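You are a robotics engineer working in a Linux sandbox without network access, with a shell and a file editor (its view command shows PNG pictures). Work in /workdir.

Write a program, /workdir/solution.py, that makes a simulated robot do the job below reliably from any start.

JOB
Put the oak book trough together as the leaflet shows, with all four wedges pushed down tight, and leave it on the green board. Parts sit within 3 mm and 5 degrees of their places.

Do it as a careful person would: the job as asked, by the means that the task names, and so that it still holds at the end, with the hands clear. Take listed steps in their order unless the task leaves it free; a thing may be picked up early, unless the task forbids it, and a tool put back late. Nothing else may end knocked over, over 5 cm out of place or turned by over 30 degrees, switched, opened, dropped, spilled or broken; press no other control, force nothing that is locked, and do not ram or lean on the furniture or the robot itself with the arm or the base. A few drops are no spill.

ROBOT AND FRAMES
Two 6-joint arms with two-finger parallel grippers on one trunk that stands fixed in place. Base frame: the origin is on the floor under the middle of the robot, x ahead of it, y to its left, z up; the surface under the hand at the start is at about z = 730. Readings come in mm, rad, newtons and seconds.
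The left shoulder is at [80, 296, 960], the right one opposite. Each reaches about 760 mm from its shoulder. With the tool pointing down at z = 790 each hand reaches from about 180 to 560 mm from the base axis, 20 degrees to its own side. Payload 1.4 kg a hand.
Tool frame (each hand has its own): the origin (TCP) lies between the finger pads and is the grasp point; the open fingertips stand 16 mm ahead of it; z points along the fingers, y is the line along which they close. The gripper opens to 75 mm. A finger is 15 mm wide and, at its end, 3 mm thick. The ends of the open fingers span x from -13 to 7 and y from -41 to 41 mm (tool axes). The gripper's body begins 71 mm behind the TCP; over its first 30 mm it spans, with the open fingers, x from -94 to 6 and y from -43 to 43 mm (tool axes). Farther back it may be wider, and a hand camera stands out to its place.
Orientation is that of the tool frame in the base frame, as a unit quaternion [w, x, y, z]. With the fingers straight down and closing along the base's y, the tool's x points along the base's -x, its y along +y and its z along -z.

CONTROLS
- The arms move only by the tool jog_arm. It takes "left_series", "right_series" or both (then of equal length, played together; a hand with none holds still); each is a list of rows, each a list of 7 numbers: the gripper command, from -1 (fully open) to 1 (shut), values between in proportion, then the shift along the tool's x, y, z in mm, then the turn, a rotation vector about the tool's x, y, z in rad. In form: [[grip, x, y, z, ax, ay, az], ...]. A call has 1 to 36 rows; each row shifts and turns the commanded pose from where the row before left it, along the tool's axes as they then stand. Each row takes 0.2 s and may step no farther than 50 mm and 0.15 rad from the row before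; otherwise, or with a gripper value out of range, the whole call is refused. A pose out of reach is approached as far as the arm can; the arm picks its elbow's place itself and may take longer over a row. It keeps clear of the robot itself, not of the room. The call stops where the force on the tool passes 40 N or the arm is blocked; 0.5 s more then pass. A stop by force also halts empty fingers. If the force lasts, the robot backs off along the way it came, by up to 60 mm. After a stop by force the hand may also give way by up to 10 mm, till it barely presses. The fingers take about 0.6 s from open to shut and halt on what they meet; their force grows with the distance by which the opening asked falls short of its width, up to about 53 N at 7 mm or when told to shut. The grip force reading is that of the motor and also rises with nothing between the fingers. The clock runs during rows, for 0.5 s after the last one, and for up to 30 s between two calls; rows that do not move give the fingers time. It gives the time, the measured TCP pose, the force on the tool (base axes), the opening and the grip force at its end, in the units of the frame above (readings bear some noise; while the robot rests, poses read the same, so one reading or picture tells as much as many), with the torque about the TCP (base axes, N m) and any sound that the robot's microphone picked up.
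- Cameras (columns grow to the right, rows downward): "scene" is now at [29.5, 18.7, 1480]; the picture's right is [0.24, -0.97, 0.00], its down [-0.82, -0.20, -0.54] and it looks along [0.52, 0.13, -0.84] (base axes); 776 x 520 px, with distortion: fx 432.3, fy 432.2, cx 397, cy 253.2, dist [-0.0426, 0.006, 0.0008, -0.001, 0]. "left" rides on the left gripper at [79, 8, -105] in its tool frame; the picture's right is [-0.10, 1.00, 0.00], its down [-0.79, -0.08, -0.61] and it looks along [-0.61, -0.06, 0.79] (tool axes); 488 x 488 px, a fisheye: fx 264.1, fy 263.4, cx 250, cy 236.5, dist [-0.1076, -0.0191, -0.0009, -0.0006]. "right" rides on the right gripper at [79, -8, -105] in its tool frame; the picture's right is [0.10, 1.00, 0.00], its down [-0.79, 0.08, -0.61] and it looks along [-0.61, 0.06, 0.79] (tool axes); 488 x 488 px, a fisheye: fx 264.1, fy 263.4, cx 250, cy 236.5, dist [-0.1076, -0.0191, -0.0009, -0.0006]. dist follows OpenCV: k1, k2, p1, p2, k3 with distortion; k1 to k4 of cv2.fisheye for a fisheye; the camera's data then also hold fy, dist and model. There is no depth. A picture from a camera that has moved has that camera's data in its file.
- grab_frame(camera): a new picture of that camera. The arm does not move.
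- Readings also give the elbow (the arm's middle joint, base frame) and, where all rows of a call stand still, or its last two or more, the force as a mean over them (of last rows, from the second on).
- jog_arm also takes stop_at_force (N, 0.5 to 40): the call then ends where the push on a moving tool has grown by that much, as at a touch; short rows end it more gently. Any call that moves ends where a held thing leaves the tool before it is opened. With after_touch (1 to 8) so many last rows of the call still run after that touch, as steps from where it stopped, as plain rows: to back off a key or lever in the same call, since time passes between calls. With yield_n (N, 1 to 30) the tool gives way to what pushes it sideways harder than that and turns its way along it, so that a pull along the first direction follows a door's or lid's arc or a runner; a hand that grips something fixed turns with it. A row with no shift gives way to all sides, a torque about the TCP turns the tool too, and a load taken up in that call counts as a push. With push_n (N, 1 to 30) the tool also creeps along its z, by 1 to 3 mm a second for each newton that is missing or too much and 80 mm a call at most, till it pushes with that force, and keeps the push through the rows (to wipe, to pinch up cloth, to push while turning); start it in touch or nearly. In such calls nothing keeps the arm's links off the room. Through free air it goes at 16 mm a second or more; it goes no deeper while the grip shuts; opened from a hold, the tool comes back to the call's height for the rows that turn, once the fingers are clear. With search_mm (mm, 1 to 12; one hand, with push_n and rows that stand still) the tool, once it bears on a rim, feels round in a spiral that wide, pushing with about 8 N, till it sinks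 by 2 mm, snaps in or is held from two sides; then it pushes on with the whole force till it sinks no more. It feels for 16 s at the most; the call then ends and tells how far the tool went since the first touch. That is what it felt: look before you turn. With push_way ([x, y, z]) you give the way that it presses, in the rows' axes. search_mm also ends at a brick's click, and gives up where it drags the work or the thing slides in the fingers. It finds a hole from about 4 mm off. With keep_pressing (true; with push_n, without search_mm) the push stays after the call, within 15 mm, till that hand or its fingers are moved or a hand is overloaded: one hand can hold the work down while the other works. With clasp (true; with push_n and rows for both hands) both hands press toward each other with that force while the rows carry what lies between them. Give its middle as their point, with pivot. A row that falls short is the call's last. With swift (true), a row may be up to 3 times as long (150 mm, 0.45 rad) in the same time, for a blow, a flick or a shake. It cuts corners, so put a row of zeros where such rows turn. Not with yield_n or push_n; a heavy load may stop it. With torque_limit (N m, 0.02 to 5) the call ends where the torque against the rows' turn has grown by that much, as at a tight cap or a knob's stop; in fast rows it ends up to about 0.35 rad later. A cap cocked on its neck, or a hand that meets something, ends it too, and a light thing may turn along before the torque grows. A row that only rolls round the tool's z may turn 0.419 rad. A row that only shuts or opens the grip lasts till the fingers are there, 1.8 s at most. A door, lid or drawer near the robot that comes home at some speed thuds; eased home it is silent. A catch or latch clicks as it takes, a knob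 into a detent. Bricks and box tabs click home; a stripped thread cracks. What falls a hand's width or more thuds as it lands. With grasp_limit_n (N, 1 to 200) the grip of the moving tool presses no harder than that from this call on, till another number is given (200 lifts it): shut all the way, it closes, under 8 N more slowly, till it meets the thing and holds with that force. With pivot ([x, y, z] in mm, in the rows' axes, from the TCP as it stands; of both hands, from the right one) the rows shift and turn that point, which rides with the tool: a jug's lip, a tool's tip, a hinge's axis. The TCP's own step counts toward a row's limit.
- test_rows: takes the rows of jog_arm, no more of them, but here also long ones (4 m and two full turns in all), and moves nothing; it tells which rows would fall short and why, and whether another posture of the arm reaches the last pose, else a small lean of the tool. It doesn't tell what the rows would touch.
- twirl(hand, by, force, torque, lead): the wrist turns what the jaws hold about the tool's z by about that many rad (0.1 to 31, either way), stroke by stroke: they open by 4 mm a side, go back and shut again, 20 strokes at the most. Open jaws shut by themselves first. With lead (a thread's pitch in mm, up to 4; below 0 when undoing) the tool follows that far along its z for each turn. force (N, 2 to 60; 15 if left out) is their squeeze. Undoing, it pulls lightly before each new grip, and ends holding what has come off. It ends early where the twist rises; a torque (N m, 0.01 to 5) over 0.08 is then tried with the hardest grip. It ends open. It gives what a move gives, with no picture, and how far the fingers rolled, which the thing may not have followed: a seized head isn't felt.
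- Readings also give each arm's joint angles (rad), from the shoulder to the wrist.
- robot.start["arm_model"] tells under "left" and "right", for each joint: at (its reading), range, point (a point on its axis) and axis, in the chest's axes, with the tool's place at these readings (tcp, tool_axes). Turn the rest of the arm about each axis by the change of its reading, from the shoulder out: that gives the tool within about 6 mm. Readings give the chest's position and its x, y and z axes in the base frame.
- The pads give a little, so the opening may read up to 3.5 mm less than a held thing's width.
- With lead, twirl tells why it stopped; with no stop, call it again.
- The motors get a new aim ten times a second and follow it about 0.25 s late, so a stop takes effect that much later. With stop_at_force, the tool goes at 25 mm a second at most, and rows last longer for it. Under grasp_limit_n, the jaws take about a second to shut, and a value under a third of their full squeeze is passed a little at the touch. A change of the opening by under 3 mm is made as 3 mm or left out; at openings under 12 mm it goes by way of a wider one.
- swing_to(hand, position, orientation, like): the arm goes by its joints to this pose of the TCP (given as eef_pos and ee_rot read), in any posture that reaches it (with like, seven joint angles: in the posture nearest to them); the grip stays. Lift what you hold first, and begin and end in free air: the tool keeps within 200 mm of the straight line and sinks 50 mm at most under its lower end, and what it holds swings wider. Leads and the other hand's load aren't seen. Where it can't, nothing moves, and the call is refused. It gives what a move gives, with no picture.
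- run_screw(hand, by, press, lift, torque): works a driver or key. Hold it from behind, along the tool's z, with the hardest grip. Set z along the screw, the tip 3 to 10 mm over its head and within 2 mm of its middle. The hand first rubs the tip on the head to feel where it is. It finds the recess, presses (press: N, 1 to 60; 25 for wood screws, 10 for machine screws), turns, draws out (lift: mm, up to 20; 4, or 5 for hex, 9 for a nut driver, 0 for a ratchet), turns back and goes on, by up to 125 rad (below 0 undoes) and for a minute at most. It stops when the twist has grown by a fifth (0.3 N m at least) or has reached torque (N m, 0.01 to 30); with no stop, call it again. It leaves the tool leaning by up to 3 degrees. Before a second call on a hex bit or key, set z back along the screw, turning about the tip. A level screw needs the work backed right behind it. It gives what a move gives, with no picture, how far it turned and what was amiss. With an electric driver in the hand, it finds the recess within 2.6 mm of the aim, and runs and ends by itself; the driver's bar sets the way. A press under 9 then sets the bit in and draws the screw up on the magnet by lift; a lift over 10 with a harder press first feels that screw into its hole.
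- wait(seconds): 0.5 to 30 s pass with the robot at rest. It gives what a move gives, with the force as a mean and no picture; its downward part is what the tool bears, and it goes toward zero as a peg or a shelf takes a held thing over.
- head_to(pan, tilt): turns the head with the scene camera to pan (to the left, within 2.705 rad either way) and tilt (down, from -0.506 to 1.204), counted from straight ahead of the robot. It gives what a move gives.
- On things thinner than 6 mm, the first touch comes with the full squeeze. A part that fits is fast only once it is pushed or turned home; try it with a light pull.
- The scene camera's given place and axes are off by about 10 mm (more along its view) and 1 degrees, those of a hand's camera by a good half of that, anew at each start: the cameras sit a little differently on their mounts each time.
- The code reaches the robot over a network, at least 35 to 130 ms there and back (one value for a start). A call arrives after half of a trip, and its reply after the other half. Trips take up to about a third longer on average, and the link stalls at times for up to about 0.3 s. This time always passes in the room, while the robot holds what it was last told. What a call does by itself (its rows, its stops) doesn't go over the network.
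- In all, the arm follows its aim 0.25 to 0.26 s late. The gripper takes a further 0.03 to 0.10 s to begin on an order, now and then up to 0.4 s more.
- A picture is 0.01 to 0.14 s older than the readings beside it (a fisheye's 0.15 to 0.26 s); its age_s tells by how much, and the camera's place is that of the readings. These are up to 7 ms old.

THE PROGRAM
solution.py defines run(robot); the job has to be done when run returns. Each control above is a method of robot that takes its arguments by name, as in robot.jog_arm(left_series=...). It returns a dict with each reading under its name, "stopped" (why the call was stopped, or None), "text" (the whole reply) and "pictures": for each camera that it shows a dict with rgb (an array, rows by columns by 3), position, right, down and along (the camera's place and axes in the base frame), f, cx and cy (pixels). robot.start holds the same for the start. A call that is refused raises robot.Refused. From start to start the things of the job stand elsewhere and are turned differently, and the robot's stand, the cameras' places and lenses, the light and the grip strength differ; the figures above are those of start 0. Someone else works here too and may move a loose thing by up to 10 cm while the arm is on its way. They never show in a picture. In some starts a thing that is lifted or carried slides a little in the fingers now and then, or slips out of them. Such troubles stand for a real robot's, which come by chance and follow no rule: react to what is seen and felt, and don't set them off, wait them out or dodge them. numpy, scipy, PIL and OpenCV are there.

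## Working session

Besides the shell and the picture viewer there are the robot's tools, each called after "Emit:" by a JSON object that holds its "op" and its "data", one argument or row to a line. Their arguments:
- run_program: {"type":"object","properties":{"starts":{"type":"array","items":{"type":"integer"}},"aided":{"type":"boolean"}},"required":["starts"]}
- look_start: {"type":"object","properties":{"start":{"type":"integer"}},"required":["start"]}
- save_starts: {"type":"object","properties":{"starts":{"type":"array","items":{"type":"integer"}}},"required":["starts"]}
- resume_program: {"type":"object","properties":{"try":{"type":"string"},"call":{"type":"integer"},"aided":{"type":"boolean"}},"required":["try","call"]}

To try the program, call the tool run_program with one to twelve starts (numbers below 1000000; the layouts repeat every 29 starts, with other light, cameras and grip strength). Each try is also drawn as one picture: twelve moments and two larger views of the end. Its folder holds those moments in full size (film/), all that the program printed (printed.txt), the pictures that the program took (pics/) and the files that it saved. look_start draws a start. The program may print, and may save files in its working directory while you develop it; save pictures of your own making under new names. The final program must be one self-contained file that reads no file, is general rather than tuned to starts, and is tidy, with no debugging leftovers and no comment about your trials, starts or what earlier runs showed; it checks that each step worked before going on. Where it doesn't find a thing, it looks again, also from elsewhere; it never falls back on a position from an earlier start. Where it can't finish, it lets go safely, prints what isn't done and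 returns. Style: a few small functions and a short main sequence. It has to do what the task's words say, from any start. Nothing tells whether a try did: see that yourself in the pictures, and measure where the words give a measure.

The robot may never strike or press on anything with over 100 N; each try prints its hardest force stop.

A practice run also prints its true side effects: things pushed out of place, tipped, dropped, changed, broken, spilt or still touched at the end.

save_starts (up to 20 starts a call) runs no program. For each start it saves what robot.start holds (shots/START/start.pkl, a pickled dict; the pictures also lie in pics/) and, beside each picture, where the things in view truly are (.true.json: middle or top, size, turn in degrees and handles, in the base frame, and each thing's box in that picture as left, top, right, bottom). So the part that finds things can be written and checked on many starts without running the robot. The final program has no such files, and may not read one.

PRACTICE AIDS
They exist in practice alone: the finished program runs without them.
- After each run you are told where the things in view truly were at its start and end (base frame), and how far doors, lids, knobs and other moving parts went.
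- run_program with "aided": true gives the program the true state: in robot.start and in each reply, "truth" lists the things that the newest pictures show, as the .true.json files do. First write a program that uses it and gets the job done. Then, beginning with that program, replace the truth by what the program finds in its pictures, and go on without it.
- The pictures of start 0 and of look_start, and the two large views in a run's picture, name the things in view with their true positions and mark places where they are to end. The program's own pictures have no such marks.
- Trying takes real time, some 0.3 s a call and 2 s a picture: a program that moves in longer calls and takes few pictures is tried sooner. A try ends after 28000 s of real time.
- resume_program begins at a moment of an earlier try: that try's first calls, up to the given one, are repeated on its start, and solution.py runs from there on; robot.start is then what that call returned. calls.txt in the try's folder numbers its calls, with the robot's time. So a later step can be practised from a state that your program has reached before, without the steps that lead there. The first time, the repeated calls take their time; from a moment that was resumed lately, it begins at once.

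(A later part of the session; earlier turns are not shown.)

```bash
cd /workdir; for s in 130 131 133 138; do echo "=== $s"; grep -B32 -A22 "PRINT While" runs/040_start$s/log.txt | cut -c1-170 | grep -v "choose\|park\|brace"; done
```

```text
=== 130
feed wedge [0. 0.] (0, 0, 0) 
  look 83 t=447 (0.2s) 0.88 l[-0.  -0.1 -0.3  0.   0.   0. ] s0.95/63 r0.81/36 e0.78/131 e0.89/170 b0.69/13 w0.79/14 w1.00/58
       tilt 7.6 s L0.3 [-1.1  6.5] r L1.3 [  1.  -12.8] ws+1 -1.8
    misfit -3 [ 0.84  5.04  2.58  0.75  0.22 -0.1 ]
    aim -3 3.0 1s [ 1.1 -1.1 -0.2  0.1  0.5 -0.3]
    aim -3 0.5 6s [ 0.3  0.1  0.3 -0.1  1.2  0.5]
  look 84 t=455 (0.2s) 0.88 l[-0.2 -0.9  0.5 -0.1 -0.1 -0.2] s0.97/63 r0.86/37 e0.77/133 e0.88/177 b0.64/14 w0.79/14 w1.00/58
       tilt 7.7 s L0.3 [-1.7  7. ] r L1.3 [  1.3 -12.8] ws+1 -1.8
    misfit -3 [ 0.33 -0.57  0.77 -0.28  0.99  0.31]
    aim 3.5 0.6 3s [-0.2 -0.5  0.  -0.6  1.4 -0.4]
    push 2.0 moved [-0.21  2.79 -5.53] 
  look 85 t=465 (0.3s) 0.91 l[ 0.4 -0.7  0.4  0.1 -0.1  0. ] s1.00/54 r0.95/37 e0.78/115 e0.94/147 w0.56/16 w0.98/47
       tilt 7.2 s L0.2 [-1.1  4.6] r L1.4 [  1.  -12.8] ws+1 -1.8
    misfit 0 [-0.35  0.51 -8.28  0.73  1.73 -0.34]
  FED wedge True
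drive left hand rail
    push 9.1 moved [-0.31 -0.78 -0.89] 
  look 86 t=474 (0.2s) 0.94 l[0.2 1.2 0.3 0.1 0.1 0.1] s1.00/50 r1.00/39 e0.89/109 e0.94/178 w0.70/20 w1.00/17
       tilt 7.7 s L0.3 [-0.1  6.8] r L1.5 [  2.3 -13.7] ws+1 -1.8 wr+1 5.1
    push 14.1 moved [-0.21 -0.63 -0.17] 
  look 87 t=478 (0.2s) 0.96 l[ 0.3  0.6  0.1 -0.1  0.1  0.1] s1.00/54 r1.00/39 e0.94/109 e0.96/178 w0.65/17 w0.88/16
       tilt 7.9 s L0.3 [0.8 7.2] r L1.5 [  3.  -13.9] ws+1 -1.8 wr+1 4.8
    push 18.2 moved [-0.03 -1.16 -0.39] 
  look 88 t=481 (0.2s) 0.94 l[ 0.2  0.7  0.1 -0.1 -0.1  0.1] s1.00/53 r1.00/40 e0.90/113 e0.92/187 w0.83/18 w1.00/18
       tilt 7.8 s L0.4 [1.1 7. ] r L1.5 [  3.5 -13.9] ws+1 -1.8 wr+1 4.6
    push 14.1 moved [-0.1   0.09  0.2 ] 
  look 89 t=485 (0.2s) 0.93 l[ 0.1 -0.1 -0.2  0.   0.1 -0. ] s1.00/52 r1.00/38 e0.89/112 e0.95/188 w0.67/18 w0.94/18
       tilt 7.8 s L0.4 [1.  7.1] r L1.5 [  3.7 -13.9] ws+1 -1.8 wr+1 4.7
    push 18.2 moved [-0.33 -0.12 -0.26] 
  look 90 t=489 (0.2s) 0.93 l[ 0.2  0.  -0.1  0.  -0.   0. ] s1.00/52 r0.97/40 e0.88/111 e0.93/181 w0.67/18 w0.94/18
       tilt 7.7 s L0.4 [0.9 6.8] r L1.5 [  3.2 -13.4] ws+1 -1.8 wr+1 4.4
PRINT While wedging the rail on the left: the wedge does not go down
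recover False
release left hand
  look 91 t=500 (0.2s) 0.90 l[ 0.  -1.4 -0.4  0.   0.1 -0.2] s1.00/46 r0.84/50 e0.84/103 e0.95/173 w0.62/16 w0.57/23
       tilt 8.0 s L0.3 [1.3 7.5] r L1.2 [  3.1 -12.3] ws+1 -1.8 wr+1 5.3
find_again
fasten left hand rail
take left hand wedge
  look 92 t=510 (0.2s) 0.87 l[-0.5  0.1 -0.1  0.1 -0.1  0. ] s0.98/45 r0.98/56 e0.82/112 e0.87/158 w0.71/14 w0.47/15
       tilt 8.2 s L0.3 [-0.1  9.2] r L0.6 [ 0. -9.] ws+1 -1.8 wr+1 5.3
    gauge 5.0 0.80/30
  look 93 t=513 (0.2s) 0.94 l[ 0.2  0.2  0.2 -0.  -0.   0. ] s1.00/46 r0.97/37 e0.87/102 e0.94/180 w0.72/18 w0.94/31
  look 94 t=517 (0.2s) 0.95 l[-0.3 -0.6 -0.1  0.1 -0.1 -0. ] s0.96/52 r1.00/40 e0.99/95 e0.95/168 w0.70/20 w0.85/27
drive left hand rail
    push 9.1 moved [-0.77 -1.5  -2.25] 
  look 95 t=522 (0.2s) 0.91 l[ 0.3  0.7  0.5 -0.1 -0.1  0.3] s0.98/50 r0.95/40 e0.82/109 e0.95/174 w0.70/20 w0.78/18
       tilt 8.1 s L0.3 [1.  8.7] r L0.9 [ 2.3 -9.6] ws+1 -1.8 wr+1 3.2
    push 14.1 moved [ 0.14 -0.34 -0.34] 
  look 96 t=525 (0.2s) 0.92 l[ 0.1  0.2  0.1  0.   0.  -0.1] s0.98/51 r0.98/41 e0.86/113 e0.95/172 w0.63/19 w0.83/18
       tilt 8.1 s L0.3 [0.9 9.1] r L0.9 [ 2.  -9.4] ws+1 -1.8 wr+1 2.9
=== 131
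    push 14.1 moved [ 0.14 -0.31 -3.37] 
  look 138 t=728 (0.2s) 0.94 r[-0.1 -0.1 -0.2 -0.  -0.   0.1] s0.98/49 r1.00/36 e0.95/188 w0.80/30 w0.81/16
       tilt -0.6 s L0.0 [ 1.9 -2.2] R-0.2 r L-0.4 [ 2.2 -2.5] R1.3 ws+1 2.2 ws-1 -0.7 wr+1 -2.0 wr-1 -4.1
release right hand
  look 139 t=733 (0.2s) 0.95 r[-0.2 -0.4 -0.1 -0.  -0.   0.1] s1.00/42 r1.00/42 e1.00/11 e0.94/162 w0.78/23 w0.71/24
       tilt -0.7 s L0.0 [ 1.9 -2.2] R-0.2 r L-0.3 [ 2.1 -2.5] R1.3 ws+1 2.2 ws-1 -0.7 wr+1 -2.0 wr-1 -1.9
checkpoint 7 t= 732.6
fasten left hand shelf
take left hand wedge
  look 140 t=742 (0.2s) 0.90 l[ 1.6  6.6 -3.   0.  -0.6 -0.3] s0.98/41 r0.89/36 e0.93/186 w0.36/33 w1.00/32
       tilt -0.4 s L-0.0 [ 1.4 -2.2] R0.0 r L-0.3 [ 1.8 -2.4] R1.5 ws+1 2.2 ws-1 -0.7 wr+1 -2.1 wr-1 -1.9
    gauge 8.0 0.71/35
  look 141 t=745 (0.2s) 0.91 l[-1.5 -0.6  0.6 -0.3  0.1  0.3] s1.00/58 r0.94/48 e0.99/189 w0.56/41 w0.80/41
  look 142 t=751 (0.2s) 0.88 l[ 0.  -0.5  0.4 -0.2  0.1  0.1] s1.00/63 r0.88/52 e0.93/205 w0.57/47 w1.00/35
drive left hand shelf
    push 9.1 moved [-0.26 -0.06 -0.95] 
  look 143 t=758 (0.2s) 0.92 l[-0.3  0.   0.4 -0.1 -0.   0.1] s0.98/59 r0.86/50 e0.95/203 w0.89/27 w1.00/32
       tilt -0.4 s L-0.1 [-0.2 -2.4] R0.0 r L0.2 [ 0.1 -2.7] R1.4 ws+1 6.1 ws-1 -0.7 wr+1 -2.0 wr-1 -1.9
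    push 14.1 moved [-0.33 -0.42 -0.64] 
  look 144 t=762 (0.2s) 0.92 l[ 0.2  0.  -0.1  0.1  0.  -0. ] s1.00/59 r0.85/53 e0.96/202 w0.83/29 w1.00/33
       tilt -0.4 s L-0.0 [-0.2 -2.7] R0.0 r L0.3 [ 0.2 -2.9] R1.4 ws+1 5.3 ws-1 -0.7 wr+1 -2.0 wr-1 -1.9
    push 18.2 moved [ 0.36  1.09 -0.74] 
  look 145 t=765 (0.2s) 0.93 l[-0.1 -0.7 -0.  -0.1 -0.1 -0.1] s0.98/61 r0.87/53 e0.97/203 w0.93/29 w1.00/34
       tilt -0.4 s L-0.1 [-0.6 -2.5] R0.0 r L0.3 [-0.2 -2.7] R1.4 ws+1 4.5 ws-1 -0.7 wr+1 -2.0 wr-1 -1.9
    push 14.1 moved [-0.55 -0.89 -0.18] 
  look 146 t=769 (0.2s) 0.93 l[ 0.2  0.3 -0.1  0.   0.1  0.1] s1.00/59 r0.85/53 e0.96/204 w0.90/29 w1.00/34
       tilt -0.4 s L-0.1 [-0.6 -2.3] R0.0 r L0.3 [-0.2 -2.6] R1.4 ws+1 4.4 ws-1 -0.7 wr+1 -2.0 wr-1 -1.9
    push 18.2 moved [ 0.05 -0.19 -0.21] 
  look 147 t=772 (0.2s) 0.93 l[-0.1 -0.1  0.2 -0.  -0.   0.1] s1.00/59 r0.87/52 e0.94/204 w0.90/29 w1.00/34
       tilt -0.4 s L0.0 [-0.3 -2.6] R0.0 r L0.3 [ 0.1 -2.9] R1.4 ws+1 4.4 ws-1 -0.7 wr+1 -2.0 wr-1 -1.9
PRINT While wedging the shelf on the left: the wedge does not go down
recover False
release left hand
  look 148 t=782 (0.2s) 0.93 l[ 0.8 -0.7 -0.4  0.3  0.  -0.3] s1.00/55 r0.90/42 e0.99/173 w0.53/38 w0.94/31
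       tilt -0.6 s L-0.2 [ 0.5 -3.1] R0.0 r L0.1 [ 0.9 -3.4] R1.4 ws+1 4.8 ws-1 -0.7 wr+1 -2.0 wr-1 -1.9
find_again
fasten left hand shelf
take left hand wedge
  look 149 t=789 (0.2s) 0.92 l[-0.1 -0.4 -1.2  0.1 -0.1  0.2] s1.00/45 r0.68/25 e0.99/150 w0.69/36 w0.88/40
       tilt -0.4 s L-0.3 [ 0.  -2.1] R0.0 r L-0.1 [ 0.2 -2.5] R0.5 ws+1 4.8 ws-1 -0.7 wr+1 -2.0 wr-1 -2.0
    gauge -1.0 0.82/34
  look 150 t=793 (0.2s) 0.92 l[-1.2 -0.4  0.4 -0.1  0.1  0. ] s0.98/59 r1.00/31 e0.94/189 w0.72/40 w1.00/29
  look 151 t=800 (0.2s) 0.91 l[-0.3 -0.6  0.2 -0.   0.  -0.1] s1.00/59 r0.96/52 e0.94/202 w0.75/44 w1.00/26
drive left hand shelf
    push 9.1 moved [-0.54 -0.47 -0.42] 
  look 152 t=805 (0.2s) 0.94 l[ 0.4  0.3  0.2 -0.  -0.1  0.1] s1.00/60 r0.98/53 e0.95/198 w0.90/29 w1.00/26
       tilt -0.3 s L0.1 [-0.3 -2.1] R0.0 r L0.4 [-0.  -2.6] R0.5 ws+1 -1.2 ws-1 -0.7 wr+1 -2.0 wr-1 -2.0
    push 14.1 moved [-0.33  0.15 -0.03] 
  look 153 t=809 (0.2s) 0.93 l[ 0.1 -0.  -0.1  0.   0.1  0. ] s1.00/58 r0.98/53 e0.95/201 w0.86/29 w1.00/24
       tilt -0.4 s L0.1 [-1.1 -2.2] R0.0 r L0.6 [-0.8 -2.7] R0.5 ws+1 -1.3 ws-1 -0.7 wr+1 -2.0 wr-1 -2.0
=== 133
feed wedge [0. 0.] (0, 0, 0) 
  look 95 t=494 (0.2s) 0.87 l[ 0.1 -0.9  0.9 -0.  -0.2 -0. ] s0.92/71 r0.70/37 e0.77/79 e0.91/184 b1.00/33 w0.65/17 w1.00/58
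       tilt 8.7 s L0.1 [ 0.1 12.8] r L1.6 [  4.9 -11.3] ws+1 0.1
    misfit -3 [-1.14  1.44 10.06 -0.48  0.02 -0.58]
    aim -3 3.0 2s [ 0.  -0.5  1.6 -0.   0.5 -0.4]
    aim -3 0.5 0s [-0.  -0.5  1.6 -0.   0.5 -0.4]
  look 96 t=496 (0.2s) 0.90 l[ 0.1  0.3 -0.5  0.   0.1  0. ] s0.94/63 r0.75/36 e0.86/78 e0.90/175 b1.00/32 w0.82/17 w0.98/58
       tilt 8.9 s L0.0 [ 0.4 13.9] r L1.6 [  6.  -11.4] ws+1 0.1
    misfit -3 [ 0.23  0.7   1.01 -0.18  0.55 -0.57]
    aim 3.5 0.6 5s [-0.4 -0.3 -0.5  0.5  0.6 -1.7]
    push 2.0 moved [ 0.05  2.69 -3.62] 
  look 97 t=508 (0.2s) 0.86 l[-0.2 -1.3  0.4  0.  -0.1 -0.2] s0.95/57 r0.58/64 e0.81/73 e0.90/145 b1.00/33 w0.56/18 w0.98/48
       tilt 8.6 s L-0.0 [ 0.7 12.3] r L1.5 [  4.6 -11.1] ws+1 0.1
    misfit 0 [-0.83 -0.2  -7.3   1.76  0.71 -1.54]
  FED wedge True
drive left hand rail
    push 9.1 moved [-0.85 -1.64 -3.24] 
  look 98 t=517 (0.2s) 0.89 l[ 0.6  0.8  0.  -0.1 -0.1  0.2] s0.96/51 r1.00/40 e0.62/24 e0.93/174 b1.00/21 w0.55/22 w0.87/15
       tilt 8.4 s L0.0 [-0.1 10.5] r L1.5 [ 2.1 -9.8] ws+1 0.1 wr+1 5.7
    push 14.1 moved [ 0.09  0.51 -0.55] 
  look 99 t=520 (0.2s) 0.89 l[ 0.1 -0.3  0.  -0.1 -0.   0. ] s0.94/52 r1.00/38 e0.61/23 e0.93/179 b1.00/20 w0.62/24 w0.93/14
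       tilt 8.4 s L0.1 [-0.7 10.3] r L1.4 [ 1.5 -9. ] ws+1 0.1 wr+1 5.1
    push 18.2 moved [-0.37 -0.71 -0.2 ] 
  look 100 t=524 (0.2s) 0.89 l[ 0.4  0.3  0.1  0.1 -0.   0. ] s0.96/51 r0.97/40 e0.64/22 e0.91/179 b1.00/20 w0.61/23 w0.93/14
       tilt 8.3 s L0.1 [-0.9  9.8] r L1.3 [ 1.4 -8.5] ws+1 0.1 wr+1 5.0
    push 14.1 moved [0.53 0.63 0.35] 
  look 101 t=528 (0.2s) 0.87 l[-0.1 -0.6 -0.   0.1  0.1 -0.1] s0.94/51 r1.00/41 e0.70/23 e0.89/178 b1.00/20 w0.50/24 w0.93/14
       tilt 8.3 s L0.1 [-1.6  9.9] r L1.4 [ 0.9 -8.6] ws+1 0.2 wr+1 5.3
    push 18.2 moved [-0.12 -0.84 -0.33] 
  look 102 t=531 (0.2s) 0.91 l[-0.2  0.3  0.1 -0.1 -0.1  0.2] s0.94/50 r0.97/40 e0.87/23 e0.94/177 b1.00/20 w0.64/22 w0.93/14
       tilt 8.3 s L0.1 [-1.4  9.7] r L1.3 [ 1.4 -8.3] ws+1 0.2 wr+1 5.0
PRINT While wedging the rail on the left: the wedge does not go down
recover False
release left hand
  look 103 t=544 (0.2s) 0.92 l[ 0.4 -0.2 -0.4  0.1  0.2 -0.3] s0.95/41 r0.91/33 e0.83/54 e0.95/177 b0.94/33 w0.68/19 w0.88/26
       tilt 8.3 s L0.1 [-1.9  9.7] r L1.4 [ 1.1 -8.5] ws+1 0.2 wr+1 5.8
find_again
fasten left hand rail
take left hand wedge
  look 104 t=553 (0.2s) 0.89 l[-1.5 -1.1  0.1  0.  -0.1 -0.1] s0.96/53 r0.82/40 e0.81/68 e0.91/160 b1.00/30 w0.62/16 w1.00/20
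       tilt 8.5 s L0.2 [-0.8 12.1] r L0.9 [ -0.4 -10.9] ws+1 0.2 wr+1 5.8
    gauge 6.5 1.00/20
  look 105 t=556 (0.2s) 0.90 l[ 0.4  1.4  0.4 -0.1 -0.1  0.3] s0.96/46 r0.86/35 e0.70/54 e0.94/180 b0.97/32 w0.72/18 w0.89/27
  look 106 t=565 (0.2s) 0.89 l[-0.2 -0.6 -0.2  0.  -0.1 -0. ] s0.96/50 r0.95/42 e0.81/32 e0.90/170 b1.00/20 w0.75/24 w0.76/29
  look 107 t=574 (0.3s) 0.87 l[ 0.1 -0.9 -0.   0.   0.2 -0.2] s0.94/53 r0.97/39 e0.66/32 e0.91/172 b1.00/19 w0.68/22 w0.70/27
  look 108 t=575 (0.4s) 0.89 l[ 0.3  0.3  0.   0.  -0.1  0.1] s0.98/50 r1.00/39 e0.68/31 e0.92/169 b0.95/20 w0.70/23 w0.83/29
drive left hand rail
    push 9.1 moved [-0.2  -0.59 -3.27] 
  look 109 t=580 (0.2s) 0.89 l[ 0.3  0.2  0.  -0.1  0.1  0.2] s0.96/50 r1.00/40 e0.79/19 e0.91/173 b1.00/19 w0.78/23 w0.56/16
       tilt 8.0 s L0.0 [-0.8  8.8] r L1.1 [ -0.1 -10.6] ws+1 0.2 wr+1 3.6
    push 14.1 moved [ 0.24  1.03 -8.19] 
=== 138
    aim -3 0.5 2s [ 0.2 -0.1 -1.6 -0.5 -0.2 -0.7]
  look 87 t=434 (0.2s) 0.90 l[-0.2 -1.   0.3  0.1 -0.  -0.2] s0.97/65 r0.62/40 e0.92/183 e0.86/86 b1.00/15 w0.76/21 w0.95/61
       tilt 8.5 s L0.2 [-0.7 11.7] r L1.4 [  2.4 -10.5] ws+1 2.6
    misfit -3 [ 0.12 -1.85 -1.35 -0.38 -0.18 -0.82]
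    aim -3 3.0 1s [-0.  -0.3 -1.3 -0.2  0.3 -0.1]
    aim -3 0.5 0s [-0.  -0.3 -1.3 -0.2  0.3 -0.1]
  look 88 t=435 (0.2s) 0.89 l[ 0.4 -0.1 -0.2 -0.1  0.1  0. ] s0.95/61 r0.59/39 e0.88/185 e0.92/83 b0.88/17 w0.56/18 w0.97/61
       tilt 8.5 s L0.2 [-0.3 11.9] r L1.3 [  2. -10.] ws+1 2.6
    misfit -3 [-0.22  0.15 -1.43 -0.29  0.36  0.15]
    aim 3.5 0.6 5s [-0.   0.1 -0.3 -0.9  0.3 -0.8]
    push 2.0 moved [-1.3   2.97 -5.01] 
  look 89 t=447 (0.2s) 0.89 l[-0.1 -0.6  0.1  0.1 -0.   0. ] s0.98/56 r0.55/40 e0.87/190 e0.86/86 b1.00/14 w0.96/23 w0.96/49
       tilt 8.4 s L0.2 [-1.3 10.7] r L1.2 [ 0.8 -9.3] ws+1 2.7
    misfit 0 [-0.08  0.54 -8.75  0.28  0.45 -1.  ]
  FED wedge True
drive left hand rail
    push 9.1 moved [-1.34 -2.09 -3.92] 
  look 90 t=456 (0.2s) 0.92 l[ 1.2  1.2  0.2 -0.   0.1  0.2] s0.96/54 r0.98/62 e0.96/183 e0.82/62 w0.68/25 w0.78/18
       tilt 8.4 s L0.3 [-1.3 11.2] r L1.1 [-1.6 -9.2] ws+1 2.7 wr+1 3.9
    push 14.1 moved [ 0.3  -0.07 -0.53] 
  look 91 t=459 (0.2s) 0.94 l[-0.1 -0.   0.2 -0.1  0.   0. ] s1.00/56 r1.00/61 e0.95/180 e0.85/61 w0.81/26 w0.71/17
       tilt 8.5 s L0.3 [-1.5 11.3] r L1.1 [-2.2 -9.7] ws+1 2.7 wr+1 3.6
    push 18.2 moved [-0.12 -0.06 -0.23] 
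  look 92 t=463 (0.2s) 0.94 l[-0.1 -0.1  0.1  0.1 -0.1 -0. ] s0.96/53 r0.98/61 e0.96/183 e0.84/61 w0.84/25 w0.76/17
       tilt 8.4 s L0.3 [-1.5 11. ] r L1.1 [ -2.6 -10. ] ws+1 2.7 wr+1 3.3
    push 14.1 moved [-0.07 -0.64  0.15] 
  look 93 t=466 (0.2s) 0.94 l[ 0.1  0.2 -0.   0.1  0.2 -0. ] s0.96/54 r1.00/59 e0.94/185 e0.95/59 w0.85/26 w0.76/17
       tilt 8.5 s L0.3 [-1.3 11.4] r L1.0 [ -2.4 -10.7] ws+1 2.7 wr+1 3.4
    push 18.2 moved [0.1  0.61 0.07] 
  look 94 t=470 (0.2s) 0.94 l[ 0.1 -0.3 -0.4 -0.1 -0.1 -0. ] s0.98/55 r1.00/61 e0.96/183 e0.85/61 w0.79/24 w0.76/17
       tilt 8.4 s L0.3 [-1.1 11.1] r L1.0 [ -2.2 -10.7] ws+1 2.7 wr+1 3.3
PRINT While wedging the rail on the left: the wedge does not go down
recover False
release left hand
  look 95 t=482 (0.2s) 0.90 l[-0.6 -0.5 -0.2 -0.  -0.1 -0.2] s0.98/47 r0.81/31 e0.93/173 e0.82/66 b0.94/18 w0.82/22 w0.59/32
       tilt 8.4 s L0.3 [-1.9 10.6] r L0.7 [-2.3 -9.7] ws+1 2.7 wr+1 3.9
find_again
fasten left hand rail
take left hand wedge
  look 96 t=491 (0.2s) 0.90 l[-0.  -0.3  0.1 -0.   0.1 -0.1] s0.98/45 r0.90/52 e0.89/162 e0.83/70 b0.96/26 w0.90/20 w0.68/28
       tilt 8.7 s L0.4 [-1.  11.9] r L0.8 [ 0.4 -7.5] ws+1 2.8 wr+1 3.9
    gauge 3.5 0.56/18
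  look 97 t=494 (0.2s) 0.90 l[-0.3 -0.3  0.1  0.1  0.   0. ] s0.98/47 r0.79/38 e0.89/181 e0.85/62 b0.96/27 w0.87/23 w0.82/28
  look 98 t=500 (0.2s) 0.92 l[ 0.2 -0.1 -0.1 -0.  -0.   0.1] s0.96/54 r0.98/42 e0.91/175 e0.79/52 b1.00/15 w0.83/24 w0.83/29
drive left hand rail
    push 9.1 moved [-0.68 -1.14 -0.77] 
  look 99 t=505 (0.2s) 0.90 l[ 0.7  0.3  0.4 -0.  -0.   0.1] s0.98/55 r0.95/41 e0.88/179 e0.90/62 w0.80/25 w0.67/18
       tilt 8.5 s L0.2 [-0.1 11.3] r L1.1 [-1.2 -7.1] ws+1 2.8 wr+1 3.0
    push 14.1 moved [ 0.49  0.5  -5.89] 
  look 100 t=508 (0.2s) 0.94 l[-0.6 -0.2  0.1 -0.1  0.  -0. ] s0.96/55 r1.00/42 e0.96/180 e0.88/60 w0.73/26 w0.76/21
       tilt 8.0 s L0.2 [-0.3  9.4] r L1.0 [-1.8 -6. ] ws+1 2.8 wr+1 -2.4
```

```bash
cd /workdir; cat /tmp/ed1.py; cat dev/res.py; cat dev/inject.py; cat /tmp/t34.py; cat dev/dry.py | head -90
```

```text
import re
def sub(f, a, b, n=1):
    s=open('/workdir/src/'+f).read()
    assert s.count(a)>=1, (f, a)
    assert n==0 or s.count(a)==n, (f, a, s.count(a))
    open('/workdir/src/'+f,'w').write(s.replace(a,b))
def cut(f, start, end, new):
    s=open('/workdir/src/'+f).read()
    i=s.index(start); j=s.index(end,i) if end else len(s)
    open('/workdir/src/'+f,'w').write(s[:i]+new+s[j:])
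import sys,pickle,subprocess
# res.py RUN LOOKNO|cpname test.py : builds a solution that resumes; prints the call number
run,what,test=sys.argv[1:4]; import glob,re
d=glob.glob('/workdir/runs/'+(run if '_' in run else '%03d_*'%int(run)))[0]
log=open(d+'/log.txt').read()
if what.isdigit():
    state=pickle.load(open(d+'/k%03d.pkl'%int(what),'rb'))[0]
else: state=pickle.load(open(d+'/cp_%s.pkl'%what,'rb'))
pickle.dump(state,open('/tmp/state.pkl','wb'))
t=max(o['reply']['time_s'] for n,o in state[0] if n=='Hand')
calls=[l.split() for l in open(d+'/calls.txt')]
c=[x for x in calls if abs(float(x[1])-t)<0.051 and x[3]!='grab_frame']
subprocess.run(['python3','/workdir/dev/build.py',test,'/tmp/state.pkl'])
print(d.split('/')[-1],'call',c)
# ======== DEV: injected mishaps. PLAN: {'move':[names], 'drop':[(kind, side, nth, fraction)], 'stop': checkpoint}
import os, re
def _seed(robot):
    m=re.search(r'start(\d+)',os.getcwd()); log('cwd',os.getcwd())
    return int(m.group(1)) if m else None
PLAN={'move':[],'drop':[],'stop':99}; _rng=[None]; _seen=collections.Counter()
_cn=come_near
def come_near(b,h,p,g):
    root=p.lineage()[-1]; key=root.name+(h.side if root.name=='end' else '')
    if key in PLAN['move'] and root in b.parts:
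        PLAN['move'].remove(key); T0=root.T
        for _ in range(200):
            a=_rng[0].uniform(0,6.3); d=_rng[0].uniform(50,100)*np.array([np.cos(a),np.sin(a),0])
            root.place(moved(T0,np.r_[d,0,0,_rng[0].uniform(-.15,.15)]))
            if min(ease(b,h,[p.T@g@shift(z=-k) for k in(0,65)],opening_for(p,g),root.family()))>0.3: break
        log('INJECT move',key,d)
    _cn(b,h,p,g)
_fo=Hand.follow
def _f(self,path):
    if self.load and sys._getframe(1).f_code.co_name=='travel' and sys._getframe(2).f_code.co_name not in('stand','park','make_way'):
        k=(self.load.name,self.side); _seen[k]+=1
        for d in PLAN['drop']:
            if d[:2]==k and d[2]==_seen[k]:
                n=int(d[3]*(len(path)-1)); g=self.grip
                if n>24: play({self:self.aims(path)[:n-24]}); rows=self.rows(self.aims(path[n-24:])[:28])
                else: rows=self.rows(self.aims(path)[:n+4])
                for r in rows[-4:]: r[0]=float(1-(self.width+14)/37.5)
                send({self:rows[:36]}); log('INJECT drop',k,show(self.load.T)); self.set_opening(0); self.relax()
                raise Trouble('the arm was stopped: the held thing left the tool')
    _fo(self,path)
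Hand.follow=_f
_ck=checkpoint
def checkpoint(b,name):
    _ck(b,name)
    if len(b.tight)>=PLAN['stop']: raise _Cap()
_run2=run
def run(robot):
    n=_seed(robot); h=int(abs(sum(robot.start['left_eef_pos'])+7*sum(robot.start['right_eef_pos']))*10)
    _rng[0]=np.random.default_rng(h); PLAN.update(plan(n if n is not None else h,_rng[0])); log('PLAN',n,h,PLAN)
    _run2(robot)
# ======== DEV: injected mishaps. PLAN: {'move':[names], 'drop':[(kind, side, nth, fraction)], 'stop': checkpoint}
import os, re
def _seed(robot):
    m=re.search(r'start(\d+)',os.getcwd()); log('cwd',os.getcwd())
    return int(m.group(1)) if m else None
PLAN={'move':[],'drop':[],'stop':99}; _rng=[None]; _seen=collections.Counter()
_cn=come_near
def come_near(b,h,p,g):
    root=p.lineage()[-1]; key=root.name+(h.side if root.name=='end' else '')
    if key in PLAN['move'] and root in b.parts:
        PLAN['move'].remove(key); T0=root.T
        for _ in range(200):
            a=_rng[0].uniform(0,6.3); d=_rng[0].uniform(50,100)*np.array([np.cos(a),np.sin(a),0])
            root.place(moved(T0,np.r_[d,0,0,_rng[0].uniform(-.15,.15)]))
            if min(ease(b,h,[p.T@g@shift(z=-k) for k in(0,65)],opening_for(p,g),root.family()))>0.3: break
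        log('INJECT move',key,d)
    _cn(b,h,p,g)
_fo=Hand.follow
def _f(self,path):
    if self.load and sys._getframe(1).f_code.co_name=='travel' and sys._getframe(2).f_code.co_name not in('stand','park','make_way'):
        k=(self.load.name,self.side); _seen[k]+=1
        for d in PLAN['drop']:
            if d[:2]==k and d[2]==_seen[k]:
                n=int(d[3]*(len(path)-1)); g=self.grip
                if n>24: play({self:self.aims(path)[:n-24]}); rows=self.rows(self.aims(path[n-24:])[:28])
                else: rows=self.rows(self.aims(path)[:n+4])
                for r in rows[-4:]: r[0]=float(1-(self.width+14)/37.5)
                send({self:rows[:36]}); log('INJECT drop',k,show(self.load.T)); self.set_opening(0); self.relax()
                raise Trouble('the arm was stopped: the held thing left the tool')
    _fo(self,path)
Hand.follow=_f
_ck=checkpoint
def checkpoint(b,name):
    _ck(b,name)
    if len(b.tight)>=PLAN['stop']: raise _Cap()
_run2=run
def run(robot):
    n=_seed(robot); h=int(abs(sum(robot.start['left_eef_pos'])+7*sum(robot.start['right_eef_pos']))*10)
    _rng[0]=np.random.default_rng(h); PLAN.update(plan(n if n is not None else h,_rng[0])); log('PLAN',n,h,PLAN)
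    _run2(robot)
CAP[:]=[750,6]
def plan(n,r):
    drops=[[('wedge','right',1,r.uniform(0.3,1))],[('wedge','left',1,r.uniform(0,0.7))],[('wedge','right',1,r.uniform(0,0.3))],[('wedge','left',1,r.uniform(0.7,1))]]
    return {'move':[['shelf'],['endleft'],['block']][n%3],'drop':drops[n//3%4],'stop':1}
# ideal-robot dry run: checks the planning for reach and collisions
exec(open('/workdir/dev/lib.py').read())
exec(compile(open('/workdir/src/z_main.py').read(),'z_main','exec'))
B=pickle.load(open('/workdir/dev/boards.pkl','rb'))
V=len(sys.argv)==2
_print=print
def print(*a,**k):
    if a[0] in('Stopped:',) or str(a[0]).startswith(('While','Not done')): S['w'].append(' '.join(map(str,a)).upper())
    elif not str(a[0]).startswith('The trough'): _print(*a,**k)
class Dry:
    Refused=KeyError
    def __init__(s,k): s.start=pickle.load(open('/workdir/shots/%d/start.pkl'%k,'rb'))
S={}
def setq(h,q):
    h.q=np.array(q); h.place(h.pose_at(h.q))
    for s,f in h.fingers.items(): f.place(h.T@shift(y=s*h.opening/2))
def ctx():
    f=sys._getframe(2); n=[]
    while f:
        if f.f_code.co_name not in('glide','follow','<module>','run','<lambda>','settle','dry','assemble','fasten','supply_wedge'): n.append(f.f_code.co_name)
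        f=f.f_back
    return '/'.join(n[::-1])
def reach(h,path): return min(min(joints_for(h.side,links(h.side,q)[-1])[1],(q-LOW).min(),(HIGH-q).min()) for q in path)
def follow(h,path):
    b=S['b']; c=ctx(); S['t']+=0.2*len(path)+0.9
    m=reach(h,path)
    skip=[]
    contact=not c.endswith('travel')
    if contact and h.load: skip=list(h.load.family())
    g=min(clearance(b,h,h.pose_at(q),skip=skip,alone=contact and 'hand_over' in c) for q in path)
    if V: print('  %-50s %s n=%d reach %.2f gap %.1f'%(c,h.side[0],len(path),m,g),show(h.pose_at(path[-1]))[:3].round())
    if m<0.055: S['w'].append('%s %s reach %.2f'%(c,h.side[0],m))
    if g<(0.5 if c.endswith(('drive','release','take')) else 2.5 if contact else 4) and not (c.endswith('release') and len(path)==1) and not c.endswith('draw_wedge/take'): S['w'].append('%s %s gap %.1f'%(c,h.side[0],g))
    setq(h,path[-1])
    if 'event' in S: S['event'](b,h,c)
Hand.follow=follow
def play(aims):
  for h,path in aims.items():
    S['t']+=0.2*len(path)+0.7; m=reach(h,path)
    g=min((TRUNK.distance(c)-r).min() for c,r in (h.balls(links(h.side,q)[-1],h.opening) for q in path))
    if m<0.02 or g<3: S['w'].append('push %s reach %.2f trunk %.0f'%(h.side[0],m,g))
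def glide(goals,step):
    for h,T in goals.items(): follow(h,[h.joints(P)[0] for P in between(h.T,T,step)])
_push=push
def push(hs,p,f,sway=0):
    _push(hs,p,f,sway)
    if sway: h=hs[0]; setq(h,h.joints(pose(4*f/norm(f))@h.T)[0])
def settle(h,T,*a,**k): S['t']+=2; follow(h,[h.joints(T)[0]])
Hand.settle=settle
def setop(h,mm):
    f=sys._getframe(1); S['t']+=1.2
    h.opening=max(mm,width_at(f.f_locals['part'],f.f_locals['grasp'])-1) if f.f_code.co_name=='take' else min(mm,75); setq(h,h.q)
Hand.set_opening=setop
def look(b,*hands):
    b.relink(); S['t']+=0.7; S['p']+=len(hands); b.views=[None]
    for p in b.parts: p.found,p.in_view=1,50
    if b.ends[1] in b.joints and not b.left.load and not b.right.load:
        e=b.ends[0]; mo=flat(e.T)@inv(e.T); root=e.lineage()[-1]; root.place(mo@root.T); b.ends[1].place(e.T@seat_of('end'))
    return 1
Bench.look=look
def gauge(b,w): pass
def find_again(b): b.lost=[]; rejoin(b)
def survey(b):
    S['b']=b; T=B[S['k']]; b.board.place(T)
    for p,P in zip(b.parts,(shift(35,0,9),shift(-105,0,22),shift(30,245),shift(30,-245),shift(0,-335))): p.place(T@P)
    for h in b.hands: setq(h,h.joints(shift(290,440*h.sign,1000)@tool(-45*h.sign,25))[0])
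    if 'tweak' in S: S['tweak'](b)
_choose=choose
def choose(o,r):
    x=_choose(o,r); c=sys._getframe(1).f_code.co_name
    if sys._getframe(2).f_code.co_name=='ratings': return x
    if V: print('   choose',c,'%.2f'%x[1],show(inv(S['b'].board.T)@(x[0][0] if c=='hand_over' else x[0])).round() if c not in('best_grasp','travel','make_way','come_near') else (S['b'].left.pose_at(x[0])[2,3] if 0 else ''))
    if x[1]<0.5 and c!='best_grasp': S['w'].append('choose %s %.2f'%(c,x[1]))
    return x
_take=take
def take(b,h,p,g):
    if p.name=='rail': S['pitch']=round(np.degrees(np.arccos(-(p.T@g)[2,2])))
    _take(b,h,p,g)
def dry(k):
    S.update(k=k,t=0,p=0,w=[]); t=time.time()
    run(Dry(k))
    _print(k,B[k][:2,3].round(),'t=%d pics=%d cpu=%d rail %s'%(S['t'],S['p'],time.time()-t,S.get('pitch')),'; '.join(dict.fromkeys(S['w'])),flush=True)
if __name__=='__main__':
    for k in (map(int,sys.argv[1:]) if sys.argv[1:] else range(29)): dry(k)
```

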